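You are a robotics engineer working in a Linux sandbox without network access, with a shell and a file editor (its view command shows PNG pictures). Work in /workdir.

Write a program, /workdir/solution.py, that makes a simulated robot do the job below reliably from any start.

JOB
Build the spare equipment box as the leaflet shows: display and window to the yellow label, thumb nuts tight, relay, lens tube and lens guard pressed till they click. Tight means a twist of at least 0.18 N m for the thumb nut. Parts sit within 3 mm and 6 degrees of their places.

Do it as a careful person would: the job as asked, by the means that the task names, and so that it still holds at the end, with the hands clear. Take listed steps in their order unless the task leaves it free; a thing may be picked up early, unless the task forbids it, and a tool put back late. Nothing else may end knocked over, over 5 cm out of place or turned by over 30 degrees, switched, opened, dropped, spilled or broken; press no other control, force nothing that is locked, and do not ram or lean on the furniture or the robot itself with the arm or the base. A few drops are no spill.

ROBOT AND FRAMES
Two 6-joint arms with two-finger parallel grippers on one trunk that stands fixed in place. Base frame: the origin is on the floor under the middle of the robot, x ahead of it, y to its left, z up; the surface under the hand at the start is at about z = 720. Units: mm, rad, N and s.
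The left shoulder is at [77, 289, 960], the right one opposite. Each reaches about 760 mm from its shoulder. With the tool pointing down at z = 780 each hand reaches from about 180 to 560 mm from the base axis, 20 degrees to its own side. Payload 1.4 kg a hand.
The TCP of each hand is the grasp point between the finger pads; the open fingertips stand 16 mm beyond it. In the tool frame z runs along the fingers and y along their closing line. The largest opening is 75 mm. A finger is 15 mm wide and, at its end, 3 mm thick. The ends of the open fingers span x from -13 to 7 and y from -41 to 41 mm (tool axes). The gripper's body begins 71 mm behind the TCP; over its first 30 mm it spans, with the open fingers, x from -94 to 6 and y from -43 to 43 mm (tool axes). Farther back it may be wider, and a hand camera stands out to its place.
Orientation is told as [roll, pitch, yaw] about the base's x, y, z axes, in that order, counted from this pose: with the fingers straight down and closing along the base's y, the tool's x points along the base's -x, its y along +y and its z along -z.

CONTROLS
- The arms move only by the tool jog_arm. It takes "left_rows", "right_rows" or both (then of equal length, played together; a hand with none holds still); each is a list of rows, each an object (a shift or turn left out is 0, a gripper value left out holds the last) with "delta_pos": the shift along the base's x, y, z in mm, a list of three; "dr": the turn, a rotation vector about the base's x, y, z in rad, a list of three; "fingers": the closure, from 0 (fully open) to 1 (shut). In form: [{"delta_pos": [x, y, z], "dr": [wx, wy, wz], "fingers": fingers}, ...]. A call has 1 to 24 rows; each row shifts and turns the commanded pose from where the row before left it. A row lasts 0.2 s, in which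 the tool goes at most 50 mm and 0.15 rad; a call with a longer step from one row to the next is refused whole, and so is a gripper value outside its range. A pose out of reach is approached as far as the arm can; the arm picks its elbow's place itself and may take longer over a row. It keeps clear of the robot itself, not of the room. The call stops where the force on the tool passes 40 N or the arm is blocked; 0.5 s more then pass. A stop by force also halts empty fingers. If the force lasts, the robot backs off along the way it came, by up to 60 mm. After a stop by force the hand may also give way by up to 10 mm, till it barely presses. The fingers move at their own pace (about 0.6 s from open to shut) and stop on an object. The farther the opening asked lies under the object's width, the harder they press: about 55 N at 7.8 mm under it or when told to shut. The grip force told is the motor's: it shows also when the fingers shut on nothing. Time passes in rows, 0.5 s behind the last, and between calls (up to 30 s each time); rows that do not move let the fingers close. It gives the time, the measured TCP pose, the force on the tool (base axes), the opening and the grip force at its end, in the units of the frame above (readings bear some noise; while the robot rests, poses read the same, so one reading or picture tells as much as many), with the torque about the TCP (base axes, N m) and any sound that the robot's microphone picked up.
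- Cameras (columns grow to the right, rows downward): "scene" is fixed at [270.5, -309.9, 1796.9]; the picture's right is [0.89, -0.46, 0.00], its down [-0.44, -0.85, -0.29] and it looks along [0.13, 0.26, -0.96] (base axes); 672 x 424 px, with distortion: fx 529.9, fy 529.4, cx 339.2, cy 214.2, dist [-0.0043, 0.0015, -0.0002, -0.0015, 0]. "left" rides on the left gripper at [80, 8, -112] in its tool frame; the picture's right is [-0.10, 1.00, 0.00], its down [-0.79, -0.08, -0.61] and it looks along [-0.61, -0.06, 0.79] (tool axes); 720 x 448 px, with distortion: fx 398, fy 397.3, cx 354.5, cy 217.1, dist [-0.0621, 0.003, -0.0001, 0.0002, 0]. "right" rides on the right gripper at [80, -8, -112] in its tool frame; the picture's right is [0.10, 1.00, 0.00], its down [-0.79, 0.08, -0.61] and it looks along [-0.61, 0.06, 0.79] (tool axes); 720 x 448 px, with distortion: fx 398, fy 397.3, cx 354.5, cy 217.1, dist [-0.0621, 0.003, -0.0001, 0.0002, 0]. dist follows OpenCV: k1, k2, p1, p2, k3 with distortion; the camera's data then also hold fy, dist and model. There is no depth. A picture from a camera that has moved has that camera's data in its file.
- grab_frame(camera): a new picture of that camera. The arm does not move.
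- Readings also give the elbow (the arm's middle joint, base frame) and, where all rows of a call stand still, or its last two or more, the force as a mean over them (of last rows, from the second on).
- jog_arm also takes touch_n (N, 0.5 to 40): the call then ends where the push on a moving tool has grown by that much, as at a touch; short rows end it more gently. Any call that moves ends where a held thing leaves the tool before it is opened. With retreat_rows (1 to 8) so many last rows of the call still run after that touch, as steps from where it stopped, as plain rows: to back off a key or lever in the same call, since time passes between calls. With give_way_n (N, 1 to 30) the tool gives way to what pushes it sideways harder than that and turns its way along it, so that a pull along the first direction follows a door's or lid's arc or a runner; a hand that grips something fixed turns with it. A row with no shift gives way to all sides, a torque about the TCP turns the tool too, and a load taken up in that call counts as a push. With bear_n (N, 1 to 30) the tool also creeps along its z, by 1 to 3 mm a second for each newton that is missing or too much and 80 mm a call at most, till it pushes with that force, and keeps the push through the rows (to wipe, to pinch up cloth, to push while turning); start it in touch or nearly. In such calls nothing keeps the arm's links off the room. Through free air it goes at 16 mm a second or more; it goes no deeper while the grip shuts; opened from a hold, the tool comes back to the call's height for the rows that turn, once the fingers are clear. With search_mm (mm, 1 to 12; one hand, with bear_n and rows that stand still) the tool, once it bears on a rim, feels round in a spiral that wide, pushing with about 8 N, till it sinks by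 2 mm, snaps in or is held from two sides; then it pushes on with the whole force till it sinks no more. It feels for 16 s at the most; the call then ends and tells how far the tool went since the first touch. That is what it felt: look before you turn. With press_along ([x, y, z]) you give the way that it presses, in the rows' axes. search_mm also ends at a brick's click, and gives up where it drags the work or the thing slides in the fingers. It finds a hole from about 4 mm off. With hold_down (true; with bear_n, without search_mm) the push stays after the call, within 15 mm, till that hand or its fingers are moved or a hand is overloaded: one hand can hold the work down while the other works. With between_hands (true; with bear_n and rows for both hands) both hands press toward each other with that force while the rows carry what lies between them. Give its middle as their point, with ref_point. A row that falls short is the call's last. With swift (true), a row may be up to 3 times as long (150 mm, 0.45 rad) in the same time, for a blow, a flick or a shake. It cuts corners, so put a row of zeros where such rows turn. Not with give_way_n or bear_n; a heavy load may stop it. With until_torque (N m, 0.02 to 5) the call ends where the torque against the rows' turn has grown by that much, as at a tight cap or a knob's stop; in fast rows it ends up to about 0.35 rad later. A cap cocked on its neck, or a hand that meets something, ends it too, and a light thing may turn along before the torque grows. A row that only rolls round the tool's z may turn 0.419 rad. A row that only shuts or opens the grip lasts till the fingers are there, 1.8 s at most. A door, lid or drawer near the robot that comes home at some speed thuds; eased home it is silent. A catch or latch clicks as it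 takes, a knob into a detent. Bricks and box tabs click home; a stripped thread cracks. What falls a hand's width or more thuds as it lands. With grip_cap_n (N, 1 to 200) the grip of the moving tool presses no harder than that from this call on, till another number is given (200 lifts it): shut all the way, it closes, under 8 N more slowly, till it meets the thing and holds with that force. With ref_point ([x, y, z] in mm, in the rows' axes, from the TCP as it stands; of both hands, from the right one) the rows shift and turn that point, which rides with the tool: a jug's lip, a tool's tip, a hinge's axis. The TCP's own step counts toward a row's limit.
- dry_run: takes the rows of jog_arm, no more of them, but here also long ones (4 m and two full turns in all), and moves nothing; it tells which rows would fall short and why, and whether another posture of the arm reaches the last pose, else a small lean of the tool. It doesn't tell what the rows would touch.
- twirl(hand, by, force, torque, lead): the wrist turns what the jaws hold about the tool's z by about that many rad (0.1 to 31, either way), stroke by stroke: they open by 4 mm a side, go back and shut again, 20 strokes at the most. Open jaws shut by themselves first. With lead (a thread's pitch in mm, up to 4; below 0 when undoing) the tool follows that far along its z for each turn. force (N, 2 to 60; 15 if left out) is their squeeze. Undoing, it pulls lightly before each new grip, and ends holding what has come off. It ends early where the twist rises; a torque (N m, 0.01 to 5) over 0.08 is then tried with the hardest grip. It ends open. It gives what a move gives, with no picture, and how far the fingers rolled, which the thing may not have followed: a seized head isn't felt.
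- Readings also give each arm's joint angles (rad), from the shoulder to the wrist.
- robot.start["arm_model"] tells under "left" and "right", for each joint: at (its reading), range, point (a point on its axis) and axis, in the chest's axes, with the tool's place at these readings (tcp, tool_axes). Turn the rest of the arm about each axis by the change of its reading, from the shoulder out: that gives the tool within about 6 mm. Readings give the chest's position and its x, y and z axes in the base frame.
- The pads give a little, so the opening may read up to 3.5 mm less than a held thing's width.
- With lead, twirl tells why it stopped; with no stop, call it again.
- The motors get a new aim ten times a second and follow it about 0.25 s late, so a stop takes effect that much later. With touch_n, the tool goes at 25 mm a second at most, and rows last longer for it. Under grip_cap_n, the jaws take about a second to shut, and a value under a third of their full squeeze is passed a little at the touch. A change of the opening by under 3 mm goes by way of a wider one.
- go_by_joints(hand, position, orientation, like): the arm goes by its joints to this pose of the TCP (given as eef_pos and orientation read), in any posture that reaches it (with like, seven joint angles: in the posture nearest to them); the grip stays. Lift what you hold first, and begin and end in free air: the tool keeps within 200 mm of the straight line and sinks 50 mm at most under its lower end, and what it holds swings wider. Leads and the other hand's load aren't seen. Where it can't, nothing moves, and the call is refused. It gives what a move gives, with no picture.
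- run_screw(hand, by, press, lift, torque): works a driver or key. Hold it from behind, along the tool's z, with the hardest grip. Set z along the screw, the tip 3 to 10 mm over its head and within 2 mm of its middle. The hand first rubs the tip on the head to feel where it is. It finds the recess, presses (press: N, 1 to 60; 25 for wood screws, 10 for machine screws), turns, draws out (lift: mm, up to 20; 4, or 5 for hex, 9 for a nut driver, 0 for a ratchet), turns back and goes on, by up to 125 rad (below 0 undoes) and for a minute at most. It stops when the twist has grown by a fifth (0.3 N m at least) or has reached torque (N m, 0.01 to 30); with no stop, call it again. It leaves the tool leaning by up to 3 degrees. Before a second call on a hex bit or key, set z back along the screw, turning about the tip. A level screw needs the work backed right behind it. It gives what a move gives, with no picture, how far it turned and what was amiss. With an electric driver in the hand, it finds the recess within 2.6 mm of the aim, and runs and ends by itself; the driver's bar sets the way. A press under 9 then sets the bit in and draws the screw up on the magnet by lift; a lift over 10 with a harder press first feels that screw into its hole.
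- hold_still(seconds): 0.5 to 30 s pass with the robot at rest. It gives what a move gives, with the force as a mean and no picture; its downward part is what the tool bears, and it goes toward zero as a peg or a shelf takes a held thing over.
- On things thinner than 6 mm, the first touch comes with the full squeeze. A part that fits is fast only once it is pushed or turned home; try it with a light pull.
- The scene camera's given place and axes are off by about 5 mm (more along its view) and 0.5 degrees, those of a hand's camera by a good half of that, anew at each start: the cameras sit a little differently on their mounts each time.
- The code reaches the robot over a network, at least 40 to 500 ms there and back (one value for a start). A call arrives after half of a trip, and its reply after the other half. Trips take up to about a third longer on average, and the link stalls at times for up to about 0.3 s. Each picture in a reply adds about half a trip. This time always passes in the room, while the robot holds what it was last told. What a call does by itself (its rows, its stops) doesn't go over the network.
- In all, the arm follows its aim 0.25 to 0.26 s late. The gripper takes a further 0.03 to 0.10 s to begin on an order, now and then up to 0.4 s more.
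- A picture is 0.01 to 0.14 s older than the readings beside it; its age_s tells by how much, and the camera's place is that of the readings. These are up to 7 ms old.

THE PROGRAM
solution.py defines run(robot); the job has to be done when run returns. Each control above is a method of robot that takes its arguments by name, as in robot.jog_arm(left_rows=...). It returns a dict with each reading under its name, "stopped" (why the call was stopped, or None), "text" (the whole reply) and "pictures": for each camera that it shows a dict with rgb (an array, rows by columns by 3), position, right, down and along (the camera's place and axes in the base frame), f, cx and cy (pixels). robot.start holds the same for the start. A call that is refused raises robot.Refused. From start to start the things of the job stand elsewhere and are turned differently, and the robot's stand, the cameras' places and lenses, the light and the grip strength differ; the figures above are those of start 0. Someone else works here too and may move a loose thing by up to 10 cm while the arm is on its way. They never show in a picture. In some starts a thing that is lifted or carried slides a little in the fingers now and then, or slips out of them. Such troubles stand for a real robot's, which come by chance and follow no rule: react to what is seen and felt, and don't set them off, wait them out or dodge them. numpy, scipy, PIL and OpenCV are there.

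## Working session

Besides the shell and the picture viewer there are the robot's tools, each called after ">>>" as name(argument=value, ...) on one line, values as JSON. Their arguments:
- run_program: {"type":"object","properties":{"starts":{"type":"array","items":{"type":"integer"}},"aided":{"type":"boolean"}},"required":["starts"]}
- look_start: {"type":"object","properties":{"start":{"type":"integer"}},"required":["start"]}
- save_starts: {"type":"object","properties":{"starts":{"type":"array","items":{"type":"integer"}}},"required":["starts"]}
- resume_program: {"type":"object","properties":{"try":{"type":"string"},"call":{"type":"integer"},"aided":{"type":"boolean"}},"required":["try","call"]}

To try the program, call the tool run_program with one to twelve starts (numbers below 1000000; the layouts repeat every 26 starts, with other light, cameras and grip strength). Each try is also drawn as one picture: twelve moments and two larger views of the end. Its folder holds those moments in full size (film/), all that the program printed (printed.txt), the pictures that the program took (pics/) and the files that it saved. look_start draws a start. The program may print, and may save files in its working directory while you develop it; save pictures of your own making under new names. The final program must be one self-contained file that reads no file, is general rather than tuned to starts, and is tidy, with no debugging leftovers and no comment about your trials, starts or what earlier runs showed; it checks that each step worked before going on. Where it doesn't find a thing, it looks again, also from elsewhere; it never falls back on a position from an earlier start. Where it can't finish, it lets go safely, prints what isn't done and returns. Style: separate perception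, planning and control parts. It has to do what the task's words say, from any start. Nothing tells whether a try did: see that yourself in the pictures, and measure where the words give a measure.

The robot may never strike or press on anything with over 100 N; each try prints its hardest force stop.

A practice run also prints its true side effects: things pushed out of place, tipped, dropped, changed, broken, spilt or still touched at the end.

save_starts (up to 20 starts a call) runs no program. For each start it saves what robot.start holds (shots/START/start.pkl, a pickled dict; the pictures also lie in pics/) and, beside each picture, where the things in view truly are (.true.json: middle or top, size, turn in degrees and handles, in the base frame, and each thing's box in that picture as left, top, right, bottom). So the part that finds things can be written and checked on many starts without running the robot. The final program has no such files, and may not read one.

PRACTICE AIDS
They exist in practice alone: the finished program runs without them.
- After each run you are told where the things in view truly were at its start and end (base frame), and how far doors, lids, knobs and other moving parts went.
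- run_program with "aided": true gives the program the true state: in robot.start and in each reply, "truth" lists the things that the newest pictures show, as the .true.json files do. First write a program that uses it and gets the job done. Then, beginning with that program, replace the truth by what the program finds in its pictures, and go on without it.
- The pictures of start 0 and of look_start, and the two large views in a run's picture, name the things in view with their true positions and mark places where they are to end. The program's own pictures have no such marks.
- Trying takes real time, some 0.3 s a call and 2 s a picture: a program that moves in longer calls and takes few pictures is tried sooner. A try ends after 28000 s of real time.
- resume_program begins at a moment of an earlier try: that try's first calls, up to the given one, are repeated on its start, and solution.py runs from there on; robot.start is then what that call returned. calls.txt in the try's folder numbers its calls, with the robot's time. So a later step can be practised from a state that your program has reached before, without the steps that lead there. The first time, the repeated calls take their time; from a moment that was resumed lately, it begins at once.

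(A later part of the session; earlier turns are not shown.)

```bash
cd /workdir; cat src/m_drag.py src/n_leaflet.py src/p_hand.py
```

```text
# ======================================================================================
# Planning: drawing the bracket within reach
# ======================================================================================

UPRIGHT_REACH = 462.0
FRICTION_RADIUS = 72.0
DRAG_GRID = Grid((260, -420), (580, 420), 16).points().reshape(-1, 2)


@dataclass
class Drag:
    """A straight pull at one stud: the bracket's poses and the grips on the way, and the parts in the way."""
    poses: list
    grips: list
    blockers: set
    cost: float

    def swept(self):
        corners = [pose(SHAPES["bracket"].hulls[0] * (1.2, 1.35, 1)) for pose in self.poses]
        return [np.vstack(pair) for pair in zip(corners, corners[1:])]


def dragged(pose, stud, target, steps):
    """The bracket's poses while a stud is pulled straight to target; its middle trails behind."""
    arm = pose.R @ (*stud, 0)
    start = (pose.p + arm)[:2]
    way, shares = target - start, np.linspace(0, 1, steps)
    course, length = np.arctan2(way[1], way[0]), norm(arm)
    lag = wrap(np.arctan2(arm[1], arm[0]) - course)
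    lags = 2 * np.arctan(np.tan(lag / 2) * np.exp(-shares * norm(way) * length / (FRICTION_RADIUS ** 2 + length ** 2)))
    middles = start + np.outer(shares, way) - length * np.column_stack([np.cos(course + lags), np.sin(course + lags)])
    return [upright(x, y, pose.p[2], pose.yaw + a - lag) for (x, y), a in zip(middles, lags)] if abs(lag) < 1.7 else []


def site_cost(pose, parts, spare=0.0):
    """For each part, about how many extra moves it takes with the bracket here, and the cost of studs out of reach.

    parts holds each part's place and radius."""
    studs = pose([(x, y, 0) for x, y in STUDS])[:, :2]
    bases = np.array([ARM_BASE[side][:2] for side in SIDES])
    beyond = np.linalg.norm(studs[:, None] - bases, axis=-1).max(0) - UPRIGHT_REACH + spare
    able = beyond <= max(beyond.min(), 0)
    distance = np.linalg.norm(parts[:, None, :2] - bases[able], axis=-1).min(1)
    moves = np.where(distance < 490, 0, np.where(distance < 620, 1, np.where(parts[:, 2] > 60, 5, 1.5)))
    return moves, (50 + beyond.min() if beyond.min() > 0 else 0) + 2 * (not able.all())


def sweep_blockers(poses, points, owners):
    """The owners of the points that the bracket comes nearer to than it is, and nearer than is safe."""
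    base, hit = SHAPES["bracket"].solids[0], np.zeros(len(points), bool)
    gaps = [base.distance(pose.inv()(points) * (1, 1, 0) + 10 * UP) for pose in poses]
    for pose, gap in zip(poses, gaps):
        hit |= gap < np.minimum(4 + 0.2 * norm(pose.p - poses[0].p), 18).clip(max=gaps[0] - 1)
    return set(owners[hit])


def drag_grips(belief, room, bracket, hold, poses):
    """The best grips, all with one tilt, that keep a stud in hand along these poses."""
    def grip(side, tilt, pose, turn, rise=90.0):
        heading = polar_of(side, pose((*hold.at, 0)))[0] + turn
        return make_grip(belief, room, bracket, pose, side, hold, heading, tilt, PICK_GAPS[:1], rise)

    def best_turn(side, tilt, pose):
        grips = {turn: grip(side, tilt, pose, turn) for turn in HEADINGS[2:-2]}
        return min((turn for turn in grips if grips[turn]), key=lambda turn: grips[turn].cost, default=None)

    for tilt, side in itertools.product(TILTS[:8], sorted(SIDES, key=lambda side: polar_of(side, poses[0].p)[1])):
        first = best_turn(side, tilt, poses[0])
        last = None if first is None else best_turn(side, tilt, poses[-1])
        if last is not None:
            grips = [grip(side, tilt, pose, turn, 0.0) for pose, turn in zip(poses, np.linspace(first, last, len(poses)))]
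            if all(grips) and grips[0].cost < 3 * tilt + 1.5 + 10 * len(grips[0].blockers):
                return grips
    return None


def plan_drag(belief, room, bracket):
    """The pull that saves the most work, or None if the bracket is best left where it is."""
    loose = [thing for thing in belief.standing() if thing.where == "table" and thing is not bracket]
    parts = np.array([(*belief.pose(thing).p[:2], thing.shape.radius) for thing in loose]).reshape(-1, 3)
    outlines = [belief.pose(thing)(thing.shape.edges(1e4 * UP, 8.0)[0]) for thing in loose] + [room.clutter.rim()]
    owners = np.repeat(np.array(loose + [FIXED], object), [len(outline) for outline in outlines])
    points, pose = np.vstack(outlines), belief.pose(bracket)
    pulls = []
    for hold, target in itertools.product(HOLDS["bracket"], DRAG_GRID - (40, 0)):
        ends = dragged(pose, hold.at, target, 2)
        if ends and (room.clutter.bare[floor_cells(ends[1](0.85 * bracket.shape.hulls[0]))]).all():
            moves, cost = site_cost(ends[1], parts, spare=10.0)
            pulls.append((cost + 1.5 + norm(ends[1].p - pose.p) / 200, moves, hold, target))
    pulls.sort(key=lambda pull: pull[0] + pull[1].sum())
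    moves, cost = site_cost(pose, parts)
    drags = [Drag([], [], set(), cost + moves.sum())]
    for cost, moves, hold, target in pulls:
        if cost + moves.sum() > drags[-1].cost:
            break
        poses = dragged(pose, hold.at, target, int(norm(target - pose((*hold.at, 0))[:2]) / 20) + 2)
        blockers = sweep_blockers(poses, points, owners)
        cost += sum(max(n, 1.2 if thing.shape.radius < 60 else 4) if thing in blockers else n for thing, n in zip(loose, moves))
        grips = FIXED not in blockers and cost < drags[-1].cost - 0.3 and drag_grips(belief, room, bracket, hold, poses)
        if grips:
            drags.append(Drag(poses, grips, blockers.union(*(grip.blockers for grip in grips)), cost))
    return drags[-1] if drags[-1].poses else None


# ======================================================================================
# Planning: the leaflet
# ======================================================================================

@dataclass(frozen=True)
class Seat:
    """A part's place on another one, how far above it the two first meet, and how it is made fast."""
    kind: str
    base: str
    at: tuple
    entry: float
    finish: str = "rest"


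LEAFLET = [
    [Seat("damper", "bracket", (x, y, 20.0), 82.0) for x, y in STUDS],
    [Seat("plate", "bracket", (0.0, 0.0, 35.0), 67.0)],
    [Seat("gauge", "plate", (*GAUGE_SEAT, 4.4), 9.0)],
    [Seat("relay", "plate", (*RELAY_SEAT, 4.4), 9.0, "click")],
    [Seat("cell", "plate", (*CELL_SEAT, 4.4), 10.0)],
    [Seat("drier", "plate", (*DRIER_SEAT, 4.4), 10.0)],
    [Seat("tube", "gauge", (0.0, 0.0, 35.4), 6.5, "click")],
    [Seat("sleeve", "bracket", (x, y, 39.5), 62.5) for x, y in STUDS],
    [Seat("hood", "bracket", (0.0, 0.0, 38.9), 16.5)],
    [Seat("nut", "bracket", (x, y, 88.5), 13.5, "screw") for x, y in STUDS],
    [Seat("guard", "tube", (0.0, 0.0, 14.4), 9.5, "click")],
]


def seat_pose(belief, seat):
    return belief.pose(belief.of_kind(seat.base)[0]) @ Pose(seat.at)


def nearest_fit(kind, pose, yaw):
    """Of all turns in which the part sits right at this pose, the one nearest to yaw."""
    turn = 0.0 if kind in ORIENTED else yaw - pose.yaw
    return pose @ Pose(R=rot_z(turn - wrap(turn, np.pi) if kind == "relay" else turn))


# ======================================================================================
# Control: one hand
# ======================================================================================

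ROWS_PER_CALL = 24
# The longest step of a row: mm, rad.
FAST, CARRY, NEAR, SLOW = (45.0, 0.14), (32.0, 0.1), (16.0, 0.06), (4.0, 0.02)
LEAD_IN = np.array([0.012, 0, 0, 0, 0.01, 0.03])


class Trouble(Exception):
    """A step did not go as planned."""


class Missing(Trouble):
    """A part is not where it was believed to be."""

    def __init__(self, thing):
        super().__init__(f"the {thing.kind} is not where it was")
        self.thing = thing


def paced(path, pace):
    """Poses along path(0 to 1) that start and end softly and keep within the pace."""
    poses = [path(share) for share in np.linspace(0, 1, 9)]
    steps = max(max(norm(b.p - a.p) / pace[0], norm(vector_of(b.R @ a.R.T)) / pace[1]) for a, b in zip(poses, poses[1:]))
    count = int(8 * 1.4 * steps) + 1
    times = np.arange(1, count + 1) / count
    return [path(share) for share in 0.3 * times + 0.7 * (1 - np.cos(np.pi * times)) / 2]


def eased(side, readings):
    """The readings after the first, with more rows wherever a nearly straight elbow would turn fast."""
    joints = [inverse(side, reading) for reading in readings]
    elbows = [STRAIGHT_ELBOW if q is None else q[2] for q in joints]
    rows = []
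    for a, b, before, after in zip(readings, readings[1:], elbows, elbows[1:]):
        count = int(abs(after - before) / 0.05) + 1 if min(before, after) < EASY_ELBOW else 1
        rows += [between(a, b, (n + 1) / count) for n in range(count)]
    return rows + rows[-1:] * (2 if min(elbows[-6:]) < EASY_ELBOW else 0)


class Hand:
    """Moves one arm. It is given true poses and works out the readings that belong to them."""

    def __init__(self, robot, side, belief):
        self.robot, self.side, self.belief = robot, side, belief
        self.thing, self.seen_load, self.held_width, self.camera_twists = None, None, 0.0, []
        self.take(robot.start)
        self.command, self.parked = self.read, False

    def take(self, reply):
        self.read, self.joints = tool_of(self.side, reply), joints_of(self.side, reply)
        self.opening = reply[self.side + "_opening"]
        self.belief.note_joints(self.side, self.joints)

    @property
    def tool(self):
        return self.belief.true_tool(self.side, self.read, self.joints)

    @property
    def load(self):
        """The held part's pose in the tool's frame."""
        return self.belief.mount(self.side) @ self.seen_load

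    def reading_for(self, tool):
        found = self.belief.joints_at(self.side, tool)
        return forward(self.side, found[1]) if found else self.read @ self.tool.inv() @ tool

    def call(self, control, **arguments):
        """Runs one of the robot's own controls, after which the command is where the tool stands."""
        reply = getattr(self.robot, control)(**arguments)
        self.take(reply)
        self.command, self.parked = self.read, False
        if self.thing and self.opening < self.held_width - 4:
            thing, self.thing, pose = self.thing, None, self.tool @ self.load
            self.belief.put(thing, upright(*pose.p[:2], yaw=pose.yaw), "lost")
            raise Missing(thing)
        return reply

    def play(self, readings, fingers=None, **options):
        """Plays a row for each reading. Gives the last reply."""
        poses = [self.command, *readings]
        rows = [{"delta_pos": (b.p - a.p).tolist(), "dr": vector_of(b.R @ a.R.T).tolist()} for a, b in zip(poses, poses[1:])]
        if fingers is not None:
            rows[0]["fingers"] = float(np.clip(1 - fingers / FULL_OPENING, 0, 1))
        for first in range(0, len(rows), ROWS_PER_CALL):
            reply = self.call("jog_arm", **{self.side + "_rows": rows[first:first + ROWS_PER_CALL]}, **options)
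            if reply["stopped"] or "out of reach" in reply["text"]:
                return reply
        if "bear_n" not in options:
            self.command = poses[-1]
        return reply

    def line(self, start, tool, pace):
        """The readings for a straight move from the reading `start` to the true pose `tool`."""
        q = inverse(self.side, start)
        first = self.belief.true_tool(self.side, start, self.joints if q is None else q)
        return paced(lambda share: self.reading_for(between(first, tool, share)), pace)

    def swing(self, start, tool, pace):
        """The readings for a move in which the joints turn evenly."""
        a, b = inverse(self.side, start), inverse(self.side, self.reading_for(tool))
        if a is None or b is None:
            return self.line(start, tool, pace)
        return paced(lambda share: forward(self.side, a + share * (b - a)), pace)

    def glide(self, readings, fingers=None):
        """A move through free air. A stretched arm is moved gently and given time to come to rest."""
        reply = self.play(eased(self.side, [self.command, *readings]), fingers)
        if reply["stopped"] or norm(self.read.p - readings[-1].p) > 25:
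            raise Trouble(f"the {self.side} hand did not get to its place: {reply['stopped'] or 'out of reach'}")
        self.command = between(self.command, self.read, 0.6)

    def move(self, tool, pace=NEAR, fingers=None):
        self.glide(self.line(self.command, tool, pace), fingers)

    def stroke(self, goal, depth=0.0):
        """Comes down to the reading `goal` and on by depth, always from the same side, as the joints have play."""
        top = goal.raised(10)
        aside = forward(self.side, inverse(self.side, top) + LEAD_IN)
        rows = [self.command.raised(max(top.p[2] - self.command.p[2], 0))] * 2 + [aside, aside, between(aside, top, 0.6), top]
        rows += [goal.raised(height) for height in np.linspace(10, -depth, int(depth / 3.5) + 4)[1:]]
        return self.play(rows) if depth else self.glide(rows)

    def travel(self, ends, goal, fingers=None):
        """Up to the first end, across to the second and down to the goal."""
        pace = CARRY if self.thing else FAST
        readings = self.line(self.command, ends[0], pace)
        readings += self.swing(readings[-1], ends[1], pace)
        self.glide(readings + self.line(readings[-1], goal, pace), fingers)

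    def set_fingers(self, opening, **options):
        return self.play([self.command] * 2, opening, **options)

    def picture(self):
        """Takes a picture. The camera's told pose is off by a steady twist, but else it is the newest reading."""
        data = self.robot.grab_frame(camera=self.side)["pictures"][self.side]
        told, camera = told_camera(data), self.read @ MOUNTS[self.side]
        self.camera_twists.append([*(camera.p - told.p), *vector_of(camera.R @ told.R.T)])
        self.read = told.moved(np.median(self.camera_twists, 0), told.p) @ MOUNTS[self.side].inv()
        picture = Picture(self.side, data, self.read, self.joints, self.opening)
        mask_gripper(picture, self.belief.mount(self.side))
        self.belief.aim(picture)
        return picture
```

```bash
cd /workdir; cat src/r_builder.py src/s_steps.py
```

```text
# ======================================================================================
# Control: taking and leaving parts
# ======================================================================================

PARK = (-0.9, 250, 980)


class Worker:
    """Both hands and what they know of the table."""

    def __init__(self, robot):
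        self.belief = Belief()
        self.hands = {side: Hand(robot, side, self.belief) for side in SIDES}
        self.clutter, self.table_colours = None, {}

    def one(self, kind):
        return self.belief.of_kind(kind)[0]

    def room(self, without=None):
        return Room(self.clutter, {thing: self.belief.pose(thing) for thing in self.belief.standing() if thing is not without})

    def travel(self, hand, goal, opening=None):
        for other in self.hands.values():
            if other is not hand and not other.parked:
                self.park(other)
        self.cross(hand, goal, opening)

    def cross(self, hand, goal, opening=None):
        load = hand.load(hand.thing.shape.skin) if hand.thing else ()
        ends = plan_route(self.belief, self.room(), hand.side, hand.tool, goal, max(hand.opening, opening or 0), load)
        if ends is None:
            raise Trouble("there is no clear way for the arm")
        hand.travel(ends, goal, opening)

    def park(self, hand):
        self.cross(hand, polar_tool(hand.side, *PARK))
        hand.parked = True

    def look(self, hand, ignored=()):
        """Takes a picture and learns from it. Gives how well each standing part showed."""
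        picture = hand.picture()
        picture.table = self.table_colours.get(hand.side)
        held = [(hand.thing.shape, picture.pose @ hand.seen_load)] if hand.thing else []
        scores = self.belief.observe(picture, held, ignored)
        if hand.thing:
            self.follow_load(hand, picture)
        return picture, scores

    def follow_load(self, hand, picture):
        """Fits the held part anew. It mostly stays put, but it may have slid down and swung in the fingers."""
        pose, axes = picture.pose @ hand.seen_load, np.kron(np.eye(2), picture.tool.R)
        shape, centre = hand.thing.shape, picture.tool(PINCH)
        fit = fit_shape([picture], shape, pose, axes @ freedom_of((0.3, 0.3, 0.3), (0.2, 0.5, 0.2)), centre=centre, search=False)
        slid = fit_shape([picture], shape, pose, axes @ freedom_of((0.5, 0.3, 4.5), (0.3, 2, 0.3)), centre=centre)
        if slid.score > fit.score + 0.05 and norm(picture.project(slid.pose(shape.middle)) - picture.project(pose(shape.middle))) > 1.5:
            fit = slid
        hand.seen_load = picture.pose.inv() @ fit.pose
        return fit

    def seek(self, thing, radius):
        """Looks for a part round the place where it was, from several sides if need be."""
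        old, pictures = self.belief.pose(thing), []
        grid = Grid(old.p[:2] - radius - thing.shape.radius, old.p[:2] + radius + thing.shape.radius)
        for side, tool in viewpoints(self.belief, old.p)[:4]:
            self.travel(self.hands[side], tool)
            pictures.append(self.look(self.hands[side], [thing])[0])
            others = self.belief.placed([t for t in self.belief.standing() if t is not thing])
            fits = find(pictures, thing.kind, grid, others)
            if fits and fits[0].score > 0.45:
                turn = wrap(fits[0].pose.yaw - old.yaw, np.pi) if thing.kind == "bracket" else fits[0].pose.yaw - old.yaw
                self.belief.put(thing, upright(*fits[0].pose.p, old.yaw + turn))
                self.belief.observe(pictures[-1])
                return
        raise Trouble(f"the {thing.kind} is not to be found")

    def grip_pose(self, thing, grip, planned):
        pose = self.belief.pose(thing)
        turn = 0.0 if grip.hold.across is None else wrap(pose.yaw - planned.yaw)
        return grip_tool(grip.hold, pose, grip.heading + turn, grip.tilt)

    def reach_for(self, thing, grip):
        """Brings the open fingers round a part, looking on the way."""
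        hand, planned = self.hands[grip.side], self.belief.pose(thing)
        above = thing.shape.height - grip.hold.floor + 4
        self.travel(hand, lifted(self.belief, hand.side, grip.tool, grip.tool.p[2] + above + 30), grip.opening)
        for height in (above, 0):
            _, scores = self.look(hand)
            if scores.get(thing, (0, 0))[0] < 0.3:
                raise Missing(thing)
            hand.move(self.grip_pose(thing, grip, planned).raised(height))
        return hand

    def pick(self, thing, grip):
        hand = self.reach_for(thing, grip)
        self.look(hand)
        hand.set_fingers(0)
        if abs(hand.opening - grip.hold.width + 1) > 4:
            raise Trouble(f"the fingers missed the {thing.kind}")
        self.belief.loosen([thing], 1.5, 1.5)
        picture, _ = self.look(hand)
        hand.thing, hand.seen_load, thing.where = thing, picture.pose.inv() @ self.belief.pose(thing), "held"
        hand.held_width = hand.opening
        hand.move(hand.tool.raised(20))
        return hand

    def release(self, hand, opening, where):
        thing, pose = hand.thing, hand.tool @ hand.load
        hand.set_fingers(opening)
        hand.thing = None
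        return thing, pose

    def tool_for(self, hand, pose):
        return pose @ hand.load.inv()

    def put_down(self, move):
        hand = self.hands[move.pick.side]
        self.travel(hand, self.tool_for(hand, move.pose.raised(20)))
        self.look(hand)
        hand.move(self.tool_for(hand, move.pose.raised(3)))
        hand.move(self.tool_for(hand, move.pose.raised(-1.5)), SLOW)
        thing, pose = self.release(hand, move.place.opening, "table")
        self.belief.put(thing, upright(*pose.p[:2], yaw=pose.yaw))
        hand.move(hand.tool.raised(thing.shape.height - move.pick.hold.floor + 15))
        self.look(hand)

    def carry(self, move):
        self.pick(move.thing, move.pick)
        self.put_down(move)

    def clear_away(self, thing, reserved=()):
        room = self.room(thing)
        grips = grips_at(self.belief, room, thing, self.belief.pose(thing))
        move = table_move(self.belief, room, thing, grips, reserved=reserved)
        if move:
            self.carry(move)
        elif grips and grips[0].blockers:
            self.clear_away(next(iter(grips[0].blockers)), reserved)
        else:
            raise Trouble(f"the {thing.kind} can't be moved")

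    def draw_bracket(self):
        bracket = self.one("bracket")
        for _ in range(5):
            drag = plan_drag(self.belief, self.room(bracket), bracket)
            if drag is None:
                return
            for thing in sorted(drag.blockers, key=lambda t: self.belief.pose(t).p[0]):
                self.clear_away(thing, drag.swept())
            self.pull(bracket, drag)

    def pull(self, bracket, drag):
        hand = self.reach_for(bracket, drag.grips[0])
        hand.set_fingers(0, grip_cap_n=18)
        readings = [hand.command]
        for grip in drag.grips[1:]:
            goal = hand.reading_for(grip.tool)
            readings += [between(readings[-1], goal, share) for share in (0.5, 1)]
        if not hand.play(eased(hand.side, readings))["stopped"]:
            behind = np.clip((readings[-1].p - hand.read.p) * (1, 1, 0), -25, 25)
            hand.play([hand.command.shifted(behind * share) for share in (0.25, 0.5, 0.75, 1)])
        hand.move(hand.tool, SLOW)
        hand.set_fingers(drag.grips[-1].opening, grip_cap_n=200)
        stud, pose = np.array([*drag.grips[0].hold.at, 0]), drag.poses[-1]
        pose = pose.shifted((hand.tool(PINCH) - pose(stud)) * (1, 1, 0))
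        self.belief.put(bracket, pose)
        hand.move(hand.tool.raised(90))
        self.seek(bracket, 50)


# ======================================================================================
# Control: the steps of the job
# ======================================================================================

class Builder(Worker):
    """Fits the parts in the leaflet's order."""

    def bring(self, seat):
        """Moves parts about until one for this seat can be taken straight to it."""
        for _ in range(6):
            options = []
            for thing in [t for t in self.belief.of_kind(seat.kind) if t.where == "table"]:
                room, pose = self.room(thing), seat_pose(self.belief, seat)
                places = grips_at(self.belief, room, thing, pose, BUILD_TILTS, RELEASE_GAPS, seat.entry + 25)
                picks = grips_at(self.belief, room, thing, self.belief.pose(thing))
                move = direct_move(thing, picks, places, pose)
                if move:
                    return move
                options.append((picks[0].cost if picks else np.inf, thing, room, picks, places))
            if not options:
                raise Trouble(f"no {seat.kind} is at hand")
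            _, thing, room, picks, places = min(options, key=lambda option: option[0])
            move = table_move(self.belief, room, thing, picks, best_by_key(places))
            if move:
                self.carry(move)
            elif picks and picks[0].blockers:
                self.clear_away(next(iter(picks[0].blockers)))
            else:
                raise Trouble(f"the {seat.kind} is out of reach")
        raise Trouble(f"the {seat.kind} can't be brought to its place")

    def over(self, hand, seat, height):
        """The tool's pose with its load at this height over the seat."""
        pose = nearest_fit(seat.kind, seat_pose(self.belief, seat), (hand.tool @ hand.load).yaw)
        return self.tool_for(hand, pose.raised(height))

    def height(self, hand, seat):
        return float((hand.tool @ hand.load).p[2] - seat_pose(self.belief, seat).p[2])

    def miss(self, hand, seat):
        pose = hand.tool @ hand.load
        goal = nearest_fit(seat.kind, seat_pose(self.belief, seat), pose.yaw)
        return np.array([*(pose.p - goal.p), np.degrees(wrap(pose.yaw - goal.yaw))])

    def enter(self, hand, seat):
        """Strokes down until the load is past the rim. Each stroke is rehearsed in the air first."""
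        for attempt in range(10):
            hand.stroke(hand.reading_for(self.over(hand, seat, seat.entry + 3)))
            self.look(hand)
            self.miss(hand, seat)
            hand.stroke(hand.reading_for(self.over(hand, seat, seat.entry + 3)), 11)
            self.look(hand)
            miss = self.miss(hand, seat)
            if miss[2] < seat.entry - 2.5:
                if not self.again(seat, attempt):
                    return
        raise Trouble(f"the {seat.kind} did not go in")

    def again(self, seat, attempt):
        return False

    def lower(self, hand, seat, height, pace=SLOW, **options):
        start = hand.tool
        rise = height - self.height(hand, seat)
        first = hand.reading_for(start)
        shift = hand.command.p - first.p
        readings = [r.shifted(shift * (1, 1, 0)) for r in hand.line(first, start.raised(rise), pace)]
        hand.play(readings, **options)
        return self.height(hand, seat)

    def insist(self, step, *arguments):
        for _ in range(3):
            try:
                return step(*arguments)
            except Missing as missing:
                self.seek(missing.thing, 110)

    def fit(self, seat):
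        move = self.bring(seat)
        hand = self.pick(move.thing, move.pick)
        pose = nearest_fit(seat.kind, move.pose, (move.place.tool @ hand.load).yaw)
        self.travel(hand, self.tool_for(hand, pose.raised(seat.entry + 22)))
        self.look(hand)
        built = [t for t in self.belief.standing() if t.where == "built" or t.kind == "bracket"]
        self.enter(hand, seat)
        if seat.finish == "screw":
            for _ in range(5):
                reply = hand.call("twirl", hand=hand.side, by=31, force=20, torque=0.24, lead=0.8)
                self.miss(hand, seat)
                if reply["stopped"] or "twist" in reply["text"]:
                    break
        else:
            if self.height(hand, seat) > 10:
                self.lower(hand, seat, 6, (8.0, 0.02), touch_n=15)
            self.lower(hand, seat, -4)
            if seat.finish == "click":
                self.miss(hand, seat)
                hand.play([hand.command] * 10, bear_n=25)
        self.belief.loosen(built, 0.7, 0.3)
        self.look(hand)
        self.miss(hand, seat)
        thing, pose = self.release(hand, move.place.opening, "built")
        self.belief.put(thing, nearest_fit(seat.kind, seat_pose(self.belief, seat), pose.yaw), "built", 0.7, 0.5)
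        hand.move(hand.tool.raised(max(seat.entry, thing.shape.height - move.pick.hold.floor) + 12))
        self.look(hand)
```

```bash
cd /workdir; cat dev/cheat.py dev/e1.py dev/e3.py dev/harness.py dev/s1.py dev/make.py dev/m.py dev/sub.py
```

```text
VIEWS0=[(0.95,230,980,0,0),(0.15,230,980,0,0),(-0.65,230,980,0,0),(-0.45,380,950,0.25,0),(-0.35,520,900,0.55,0),(0.1,520,900,0.55,0),(0.1,380,950,0.25,0),
 (0.15,420,910,0.0,1.3),(0.6,380,950,0.25,0),(0.55,520,900,0.55,0),(0.6,420,910,0.0,-1.3),(0.9,330,930,0.3,0.6)]
def stub_clutter():
    H=np.zeros(FLOOR.size[::-1],np.float32); X=FLOOR.points(); x,y=X[...,0],X[...,1]
    H[(x>470)&(x<535)&(y>110)&(y<330)]=10; H[(x>420)&(y>365)]=45; H[(x>735)&(np.abs(y)<270)]=270
    return Clutter(H,(H==0)&(x>212)&(x<800)&(y>-640)&(y<600))
def cheat_survey(W):
    B=W.belief; Ps=[]; T=[]
    for h in W.hands.values(): h.glide(h.swing(h.command,polar_tool(h.side,*PARK),FAST),0)
    for h in W.hands.values():
        for v in VIEWS0:
            h.glide(h.swing(h.command,polar_tool(h.side,*v),FAST)); Ps.append(h.picture())
            for t in D.truth:
                if t['name'] in NAMES and not any(k[0]==NAMES[t['name']] and norm(k[1].p[:2]-t['centre'][:2])<3 for k in T):
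                    T.append((NAMES[t['name']],upright(t['centre'][0],t['centre'][1],t['foot_top_z'][0],np.radians(t['yaw']))))
        h.glide(h.swing(h.command,polar_tool(h.side,*PARK),FAST)); h.parked=True
    for n,p in T: B.put([t for t in B.of_kind(n) if t.where=='lost'][0],p,shift=1,turn=1)
    cov0=B.cov.copy(); order=[8,6,10,7,11,0,9,1,3,5,4,2]; order=order+[k+12 for k in order]
    for rep in range(2):
        B.cov=cov0.copy()
        if rep: B.cov[:48,:48]*=0.5**2
        for k in order:
            P=Ps[k]; B.note_joints(P.side,P.joints); B.observe(P)
    for side in SIDES: W.table_colours[side]=table_colour([P for P in Ps if P.side==side])
    W.clutter=stub_clutter()
    note('survey',len(T),[np.degrees(B.errors(s)[0]) for s in SIDES],[B.errors(s)[1,:3] for s in SIDES])
Builder.again=lambda s,seat,n: n<3 and (seat.kind in('cell',)) or n<1 and seat.kind=='drier'
trace(Worker,'pick','put_down','clear_away','pull','park','seek'); trace(Builder,'fit','enter'); trace(Hand,'stroke'); trace(Builder,'bring','miss','lower',result=True); patch_look(Worker)
def run(robot):
    robot=Spy(robot)
    try:
        if RESUME:
            W=restore(robot); B=W.belief
            if hasattr(B,'told_mounts'):
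                for s in SIDES:
                    W.hands[s].camera_twists=[]; m=B.told_mounts[s]; B.errors(s)[1]+=np.r_[m.p-MOUNTS[s].p,vector_of(m.R@MOUNTS[s].R.T)]
                B.cov[:48,:48]+=Belief().cov[:48,:48]*0.3**2; del B.told_mounts
            for k,p in dict(relay=upright(282.3,-181.4,yaw=0.21),tube=upright(436,290.7),guard=upright(440.2,187.7)).items():
                if W.one(k).where=='lost': B.put(W.one(k),p); note('added',k)
            for t,p in zip([t for t in B.of_kind('nut') if t.where=='lost'],(upright(363,-134),upright(523,-412))): B.put(t,p)
        else:
            W=Builder(robot); W.done=0; cheat_survey(W); checkpoint(W,'survey')
            W.insist(W.draw_bracket); checkpoint(W,'drawn')
        for seat in [s for step in LEAFLET for s in step][W.done:STOP]:
            W.insist(W.fit,seat); W.done+=1; checkpoint(W,f'{W.done}{seat.kind}')
    except Exception: note(traceback.format_exc()); print('failed')
STOP=20
trace(Worker,'pick','put_down','park','seek'); trace(Builder,'enter','fit'); trace(Builder,'bring','miss','lower',result=True); patch_look(Worker)
def nut_truth(W,hand,tag):
    hand.picture(); p=hand.tool.p
    t=min([t for t in D.truth if t['name']=='thumb nut'],key=lambda t:norm(np.array(t['centre'][:2])-p[:2]))
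    note('NUT',tag,t['centre'],t['foot_top_z'],t['yaw'],t['tilt'],'tool',p,'j6',round(np.degrees(hand.joints[5]),1),'M',D.last[hand.side+'_moment'][2],[l for l in D.last['text'].split('\n') if 'heard' in l or 'stopped' in l])
def start_nut(W,seat):
    move=W.bring(seat); hand=W.pick(move.thing,move.pick)
    pose = nearest_fit(seat.kind, move.pose, (move.place.tool @ hand.load).yaw)
    W.travel(hand, W.tool_for(hand, pose.raised(seat.entry + 22))); W.look(hand); W.enter(hand,seat)
    W.lower(hand,seat,4); return hand
def run(robot):
    robot=Spy(robot)
    try:
        W=restore(robot); B=W.belief; seats=LEAFLET[9]; hold=HOLDS['nut'][0]
        def probe(hand,at,top,tag):
            hand.set_fingers(0); nut_truth(W,hand,tag)
            for a in np.arange(0.05,0.9,0.05):
                o=hand.play([hand.reading_for(at(-a,0))]*3); nut_truth(W,hand,f'{tag} {np.degrees(a):.0f}')
                if o[hand.side+'_moment'][2]>top or 'crack' in o['text']: break
            hand.play([hand.reading_for(at(-a+0.15,0))]); hand.set_fingers(35); nut_truth(W,hand,'open')
        ats=[]
        for n,seat in enumerate(seats):
            hand=start_nut(W,seat); th=hand.thing; hand.thing=None; pose=seat_pose(B,seat); B.put(th,pose.raised(6),'built')
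            bearing=polar_of(hand.side,pose.p)[0]
            def at(turn,z,seat=seat,bearing=bearing): return grip_tool(hold,seat_pose(B,seat).raised(z+0.5),bearing+turn,0)
            def turn(): return wrap(np.arctan2(-hand.tool.R[1,0],-hand.tool.R[0,0])-bearing)
            z=6.0; total=0; ats.append((hand,at))
            for k in range(18):
                a=turn(); o=hand.play([hand.reading_for(at(b,z-1.5)) for b in np.linspace(a,-1.6,int((a+1.6)/0.14)+2)[1:]],until_torque=(0.15,0.25,0.3,0.3)[n])
                total+=a-turn(); z=max(6-total/6.28,0); th.z=pose.p[2]+z
                if o['stopped'] or k%4==0 or z<0.8: nut_truth(W,hand,f'own{k} {total/6.28:.2f}')
                a=turn(); hand.set_fingers(35)
                if o['stopped']: break
                hand.play([hand.reading_for(at(b,z)) for b in np.linspace(a,1.6,24)])
                if k%4==0: W.look(hand)
                hand.set_fingers(0)
            hand.play([hand.reading_for(at(b,0)) for b in np.linspace(a,0,14)]); probe(hand,at,(0.8,0.45,0.45,0.45)[n],'probe')
            hand.move(hand.tool.raised(30)); W.look(hand); checkpoint(W,f'nut{n}')
        for hand,at in ats[:2]:
            W.travel(hand,at(0,30)); W.look(hand); hand.move(at(0,0)); probe(hand,at,0.45,'again'); hand.move(hand.tool.raised(30))
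        checkpoint(W,'nuts')
        W.fit(LEAFLET[10][0])
    except Exception: note(traceback.format_exc()); print('failed')
# ---------------------------------------------------------------- dev harness
import pickle, io, base64, time, traceback, sys, zlib, os
np.set_printoptions(precision=1,suppress=True,linewidth=200)
NAMES={'stud bracket':'bracket','damper':'damper','spacer sleeve':'sleeve','carrier plate':'plate','spare gauge':'gauge','backup cell':'cell','drier cartridge':'drier','hood':'hood','thumb nut':'nut','relay':'relay','lens tube':'tube','lens guard':'guard'}
class D: calls=0; t=0; truth=[]; out=None; npic=0; t0=time.time(); depth=0; worker=None; last=None; pics=[]
def note(*a):
    if D.out is None: D.out=open('log.txt','w')
    print(f'[{D.calls} {D.t:.0f}s]'+' '*D.depth,*a,file=D.out,flush=True)
def short(x):
    if isinstance(x,np.floating): x=float(x)
    if isinstance(x,Pose): return f'P({x.p.round(1)} y{np.degrees(x.yaw):.0f})'
    if isinstance(x,Thing): return f'{x.kind}#{x.slot.start//3-16}'
    if isinstance(x,Hand): return x.side
    if isinstance(x,Grip): return f'G({x.side} w{x.hold.width} t{np.degrees(x.tilt):.0f} h{np.degrees(x.heading):.0f} o{x.opening:.0f} c{x.cost:.1f} at{x.tool.p.round()} {[short(b) for b in x.blockers] or ""})'
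    if isinstance(x,Move): return f'M({short(x.thing)} {short(x.pick)} -> {short(x.pose)} h{np.degrees(x.place.heading):.0f})'
    if isinstance(x,Drag): return f'Drag({short(x.poses[0])}->{short(x.poses[-1])} {short(x.grips[0])} {[short(b) for b in x.blockers]} c{x.cost:.1f})'
    if isinstance(x,Fit): return f'Fit({short(x.pose)} {x.score:.2f} {x.count})'
    if isinstance(x,Seat): return f'Seat({x.kind} {x.at})'
    if isinstance(x,np.ndarray) and x.ndim==1: return str(x.round(1))
    if isinstance(x,float): return f'{x:.2f}'
    if isinstance(x,(list,tuple,set)): return '['+' '.join(short(v) for v in list(x)[:6])+']' if not (len(x) and isinstance(list(x)[0],np.ndarray) and list(x)[0].ndim>1) else '[..]'
    if isinstance(x,dict): return '{'+' '.join(f'{short(k)}:{short(v)}' for k,v in x.items())+'}' if 'text' not in x else 'reply'
    if isinstance(x,Picture): return 'pic'
    return str(x)[:90]
class Spy:
    def __init__(s,robot): s.robot=robot; s.start=robot.start; s.Refused=robot.Refused
    def __getattr__(s,name):
        def call(**k):
            o=getattr(s.robot,name)(**k); D.calls+=1; D.t=o.get('t',D.t)
            if o.get('truth'): D.truth=o['truth']
            if name=='grab_frame': D.npic+=1; return o
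            D.last=o
            side=k.get('hand') or ('left' if 'left_rows' in k else 'right'); rows=k.get(side+'_rows',[])
            extra=[l for l in o['text'].split('\n') if not l.startswith(('left_','right_','chest','t:','truth')) and 'joints allow' not in l]
            note('  ~',name[:5],side[0],len(rows),np.sum([r['delta_pos'] for r in rows],0) if rows else '',{a:(np.round(b,2) if not isinstance(b,str) else b) for a,b in k.items() if 'rows' not in a and a!='hand'} or '',
                 'at',o[side+'_eef_pos'],'F',o[side+'_ft_force'],'M',o[side+'_moment'],'op',o[side+'_opening'],o['stopped'] or '',' | '.join(extra)[:500])
            return o
        return call
def trace(cls,*names,result=False):
    for name in names:
        def wrap_(f,name=name):
            def g(self,*a,**k):
                note(name,*[short(x) for x in a],*[f'{n}={short(x)}' for n,x in k.items()]); D.depth+=1
                try:
                    r=f(self,*a,**k)
                    if result: note('->',short(r))
                    return r
                except Trouble as e: note('TROUBLE',e); raise
                finally: D.depth-=1
            return g
        if hasattr(cls,name): setattr(cls,name,wrap_(getattr(cls,name)))
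def overlay(P,placed,col=(0,0,255),im=None):
    if im is None:
        im=cv2.convertScaleAbs(P.rgb[...,::-1].copy(),alpha=1.3)
        im[cv2.morphologyEx(P.free,cv2.MORPH_GRADIENT,np.ones((2,2),np.uint8))>0]=(255,128,0)
    if placed:
        for u in expected_edges(P,placed,spacing=5).pixels: cv2.circle(im,(int(u[0]*16),int(u[1]*16)),9,col,-1,cv2.LINE_AA,4)
    return im
def true_of(thing,B):
    p=B.pose(thing).p; c=[t for t in D.truth if NAMES.get(t['name'])==thing.kind]
    return min(c,key=lambda t:norm(np.array(t['centre'][:2])-p[:2])) if c else None
def patch_look(W):
    f=W.look
    def look(self,hand,*a,**k):
        P,sc=r=f(self,hand,*a,**k); B=self.belief
        placed=B.placed([t for t in B.standing() if in_view(P,t.shape,B.pose(t))])
        if hand.thing: placed.append((hand.thing.shape,P.pose@hand.seen_load))
        os.makedirs('ov',exist_ok=True); cv2.imwrite(f'ov/{D.calls:04d}.jpg',overlay(P,placed),[1,85])
        with open('looks.pkl','ab') as o: o.write(dumps(dict(call=D.calls,side=hand.side,rgb=cv2.imencode('.png',P.rgb)[1],lens=(P.focal,P.centre,P.dist),read=P.read,pose=P.pose,tool=P.tool,joints=P.joints,opening=P.opening,mean=B.mean.copy(),mount=B.mount(hand.side),
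              things=[(t.kind,t.where,B.pose(t)) for t in B.things],held=hand.thing and (hand.thing.kind,hand.seen_load),truth=D.truth,table=P.table)))
        near=sorted(sc,key=lambda t:norm(B.pose(t).p-hand.tool.p))[:4]
        def err(t):
            tr=true_of(t,B); return '' if tr is None else str((B.pose(t).p[:2]-tr['centre'][:2]).round(1))
        note('  look',' '.join(f'{short(t)}:{sc[t][0]:.2f}/{sc[t][1]}{err(t)}' for t in near),'| low:',' '.join(f'{short(t)}:{v[0]:.2f}/{v[1]}' for t,v in sc.items() if v[0]<0.35 and v[1]>15 and t not in near),'tool',hand.tool.p)
        if hand.thing:
            hp=hand.tool@hand.load; c=[t for t in D.truth if NAMES.get(t['name'])==hand.thing.kind]; tr=min(c,key=lambda t:norm(np.array(t['centre'][:2])-hp.p[:2])) if c else None
            if tr: note('  held',short(hp),'true',tr['centre'][:2],tr['foot_top_z'],'yaw',tr['yaw'],'tilt',tr['tilt'],[(t['centre'][:2],t['yaw']) for t in D.truth if t['name']=='stud bracket'])
        return r
    W.look=look
class Pk(pickle.Pickler):
    def persistent_id(s,o):
        if isinstance(o,Spy): return 'robot'
        if isinstance(o,type) and globals().get(o.__name__) is o and o.__module__==Pose.__module__: return o.__name__
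        if isinstance(o,Shape): return 'shape:'+[k for k,v in SHAPES.items() if v is o][0]
def dumps(x):
    b=io.BytesIO(); Pk(b).dump(x); return b.getvalue()
def load_from(f,robot=None):
    u=pickle.Unpickler(f); u.persistent_load=lambda n: robot if n=='robot' else SHAPES[n[6:]] if n.startswith('shape:') else globals()[n]; return u.load()
def checkpoint(W,tag):
    os.makedirs('ck',exist_ok=True); open(f'ck/{D.calls:04d}_{tag}.z','wb').write(zlib.compress(dumps((W,D.calls)))); note('CHECKPOINT',tag,f'real {time.time()-D.t0:.0f}s cpu {time.process_time():.0f}s pics {D.npic}')
def restore(robot):
    W,D.calls=load_from(io.BytesIO(zlib.decompress(base64.b64decode(RESUME))),robot); return W
exec(open('/workdir/dev/lib.py').read()); import time
_cal=calibrate; LOG=[]
def calibrate(B,Ps,first=None):
    u=_cal(B,Ps,first); LOG.append(f'{len(u)}/{len(B.standing())}@{time.process_time()-t0:.0f}'); return u
for s in map(int,sys.argv[1:]):
    st,_,Ps,T,S=survey_pics(s); B=Belief(); t0=time.process_time(); LOG.clear()
    for P in Ps: B.aim(P)
    set_tables(Ps)
    order=[10,6,8,0,9,7,11,1,5,3,4,2]; Q=[Ps[k+o] for k in order for o in (12,0)]
    ok=map_table(B,Q); errs=[]; bad=[]; left=list(B.standing())
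    for k,p in T:
        c=[t for t in left if t.kind==k]; t=min(c,key=lambda t:norm(B.pose(t).p-p.p)) if c else None
        if t and norm(B.pose(t).p-p.p)<12:
            left.remove(t); errs.append(B.pose(t).p-p.p); q=B.pose(t)
            if k in FRONTS:
                ev=front_evidence(Ps,k,q,B.placed([x for x in B.standing() if x is not t])); LOG.append(f'{k[0]}{ev*np.sign(np.cos(q.yaw-p.yaw)):+.1f}')
                if ev<0: B.mean[t.slot][2]+=np.pi
            elif k in('plate','hood','relay') and abs(wrap(q.yaw-p.yaw,np.pi if k=='relay' else 2*np.pi))>0.15: bad.append(f'YAW {k}')
            if abs(errs[-1][2])>2: bad.append(f'Z {k} {errs[-1][2]:.0f}')
        else: bad.append(f'MISS {k}{p.p.round()}')
    e=np.array(errs)[:,:2]
    print(s,ok,' '.join(LOG),'mean',e.mean(0).round(1),'max %.1f'%np.linalg.norm(e-e.mean(0),axis=1).max(),bad,'lost',[t.kind for t in B.things if t.where=='lost'],'extra',[(t.kind,*map(int,B.pose(t).p[:2])) for t in left],flush=True)
    pickle.dump(([(P.pose.p,P.pose.R) for P in Ps],B.mean,[(t.kind,t.where,t.z) for t in B.things]),open(f'dev/cache/map{s}.pkl','wb'))
import sys,glob,base64
# make.py [experiment.py] [checkpoint]
code=''.join(open(f).read() for f in sorted(glob.glob('/workdir/src/*.py')))
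if len(sys.argv)>1:
    code+='\nRESUME='+(repr(base64.b64encode(open(sys.argv[2],'rb').read()).decode()) if len(sys.argv)>2 else 'None')+'\n'
    code+=open('/workdir/dev/harness.py').read()+open('/workdir/dev/cheat.py').read()+open(sys.argv[1]).read()
open('/workdir/solution.py','w').write(code.rstrip()+'\n'); compile(code,'solution.py','exec')
# m.py experiment start... : runs the experiment on the mock; logs in /tmp/mock/N
exec(open('/workdir/dev/lib.py').read()); RESUME=None
for f in ('harness','cheat','mock'): exec(compile(open(f'/workdir/dev/{f}.py').read(),f,'exec'))
exec(compile(open(sys.argv[1]).read(),sys.argv[1],'exec')); STOP=99
import shutil
for n in map(int,sys.argv[2:]):
    shutil.rmtree(f'/tmp/mock/{n}',ignore_errors=True); os.makedirs(f'/tmp/mock/{n}'); os.chdir(f'/tmp/mock/{n}'); D.out=None; D.calls=D.npic=D.depth=0; t0=time.process_time()
    M=mock_for(n); run(M)
    print(n,'built',sum(bool(t[2]) for t in M.things),'t',round(M.t),'calls',D.calls,'pics',D.npic,'cpu',round(time.process_time()-t0),M.events[:8],flush=True)
def sub(f,a,b):
    f='/workdir/'+f; s=open(f).read(); assert s.count(a)==1,(f,a[:60],s.count(a)); open(f,'w').write(s.replace(a,b))
def cut(f,a,b,new=''):
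    "replaces from marker a up to (not including) marker b"
    f='/workdir/'+f; s=open(f).read(); assert s.count(a)==1,(f,a,s.count(a)); i=s.index(a); j=s.index(b,i+1) if b else len(s); open(f,'w').write(s[:i]+new+s[j:])
```

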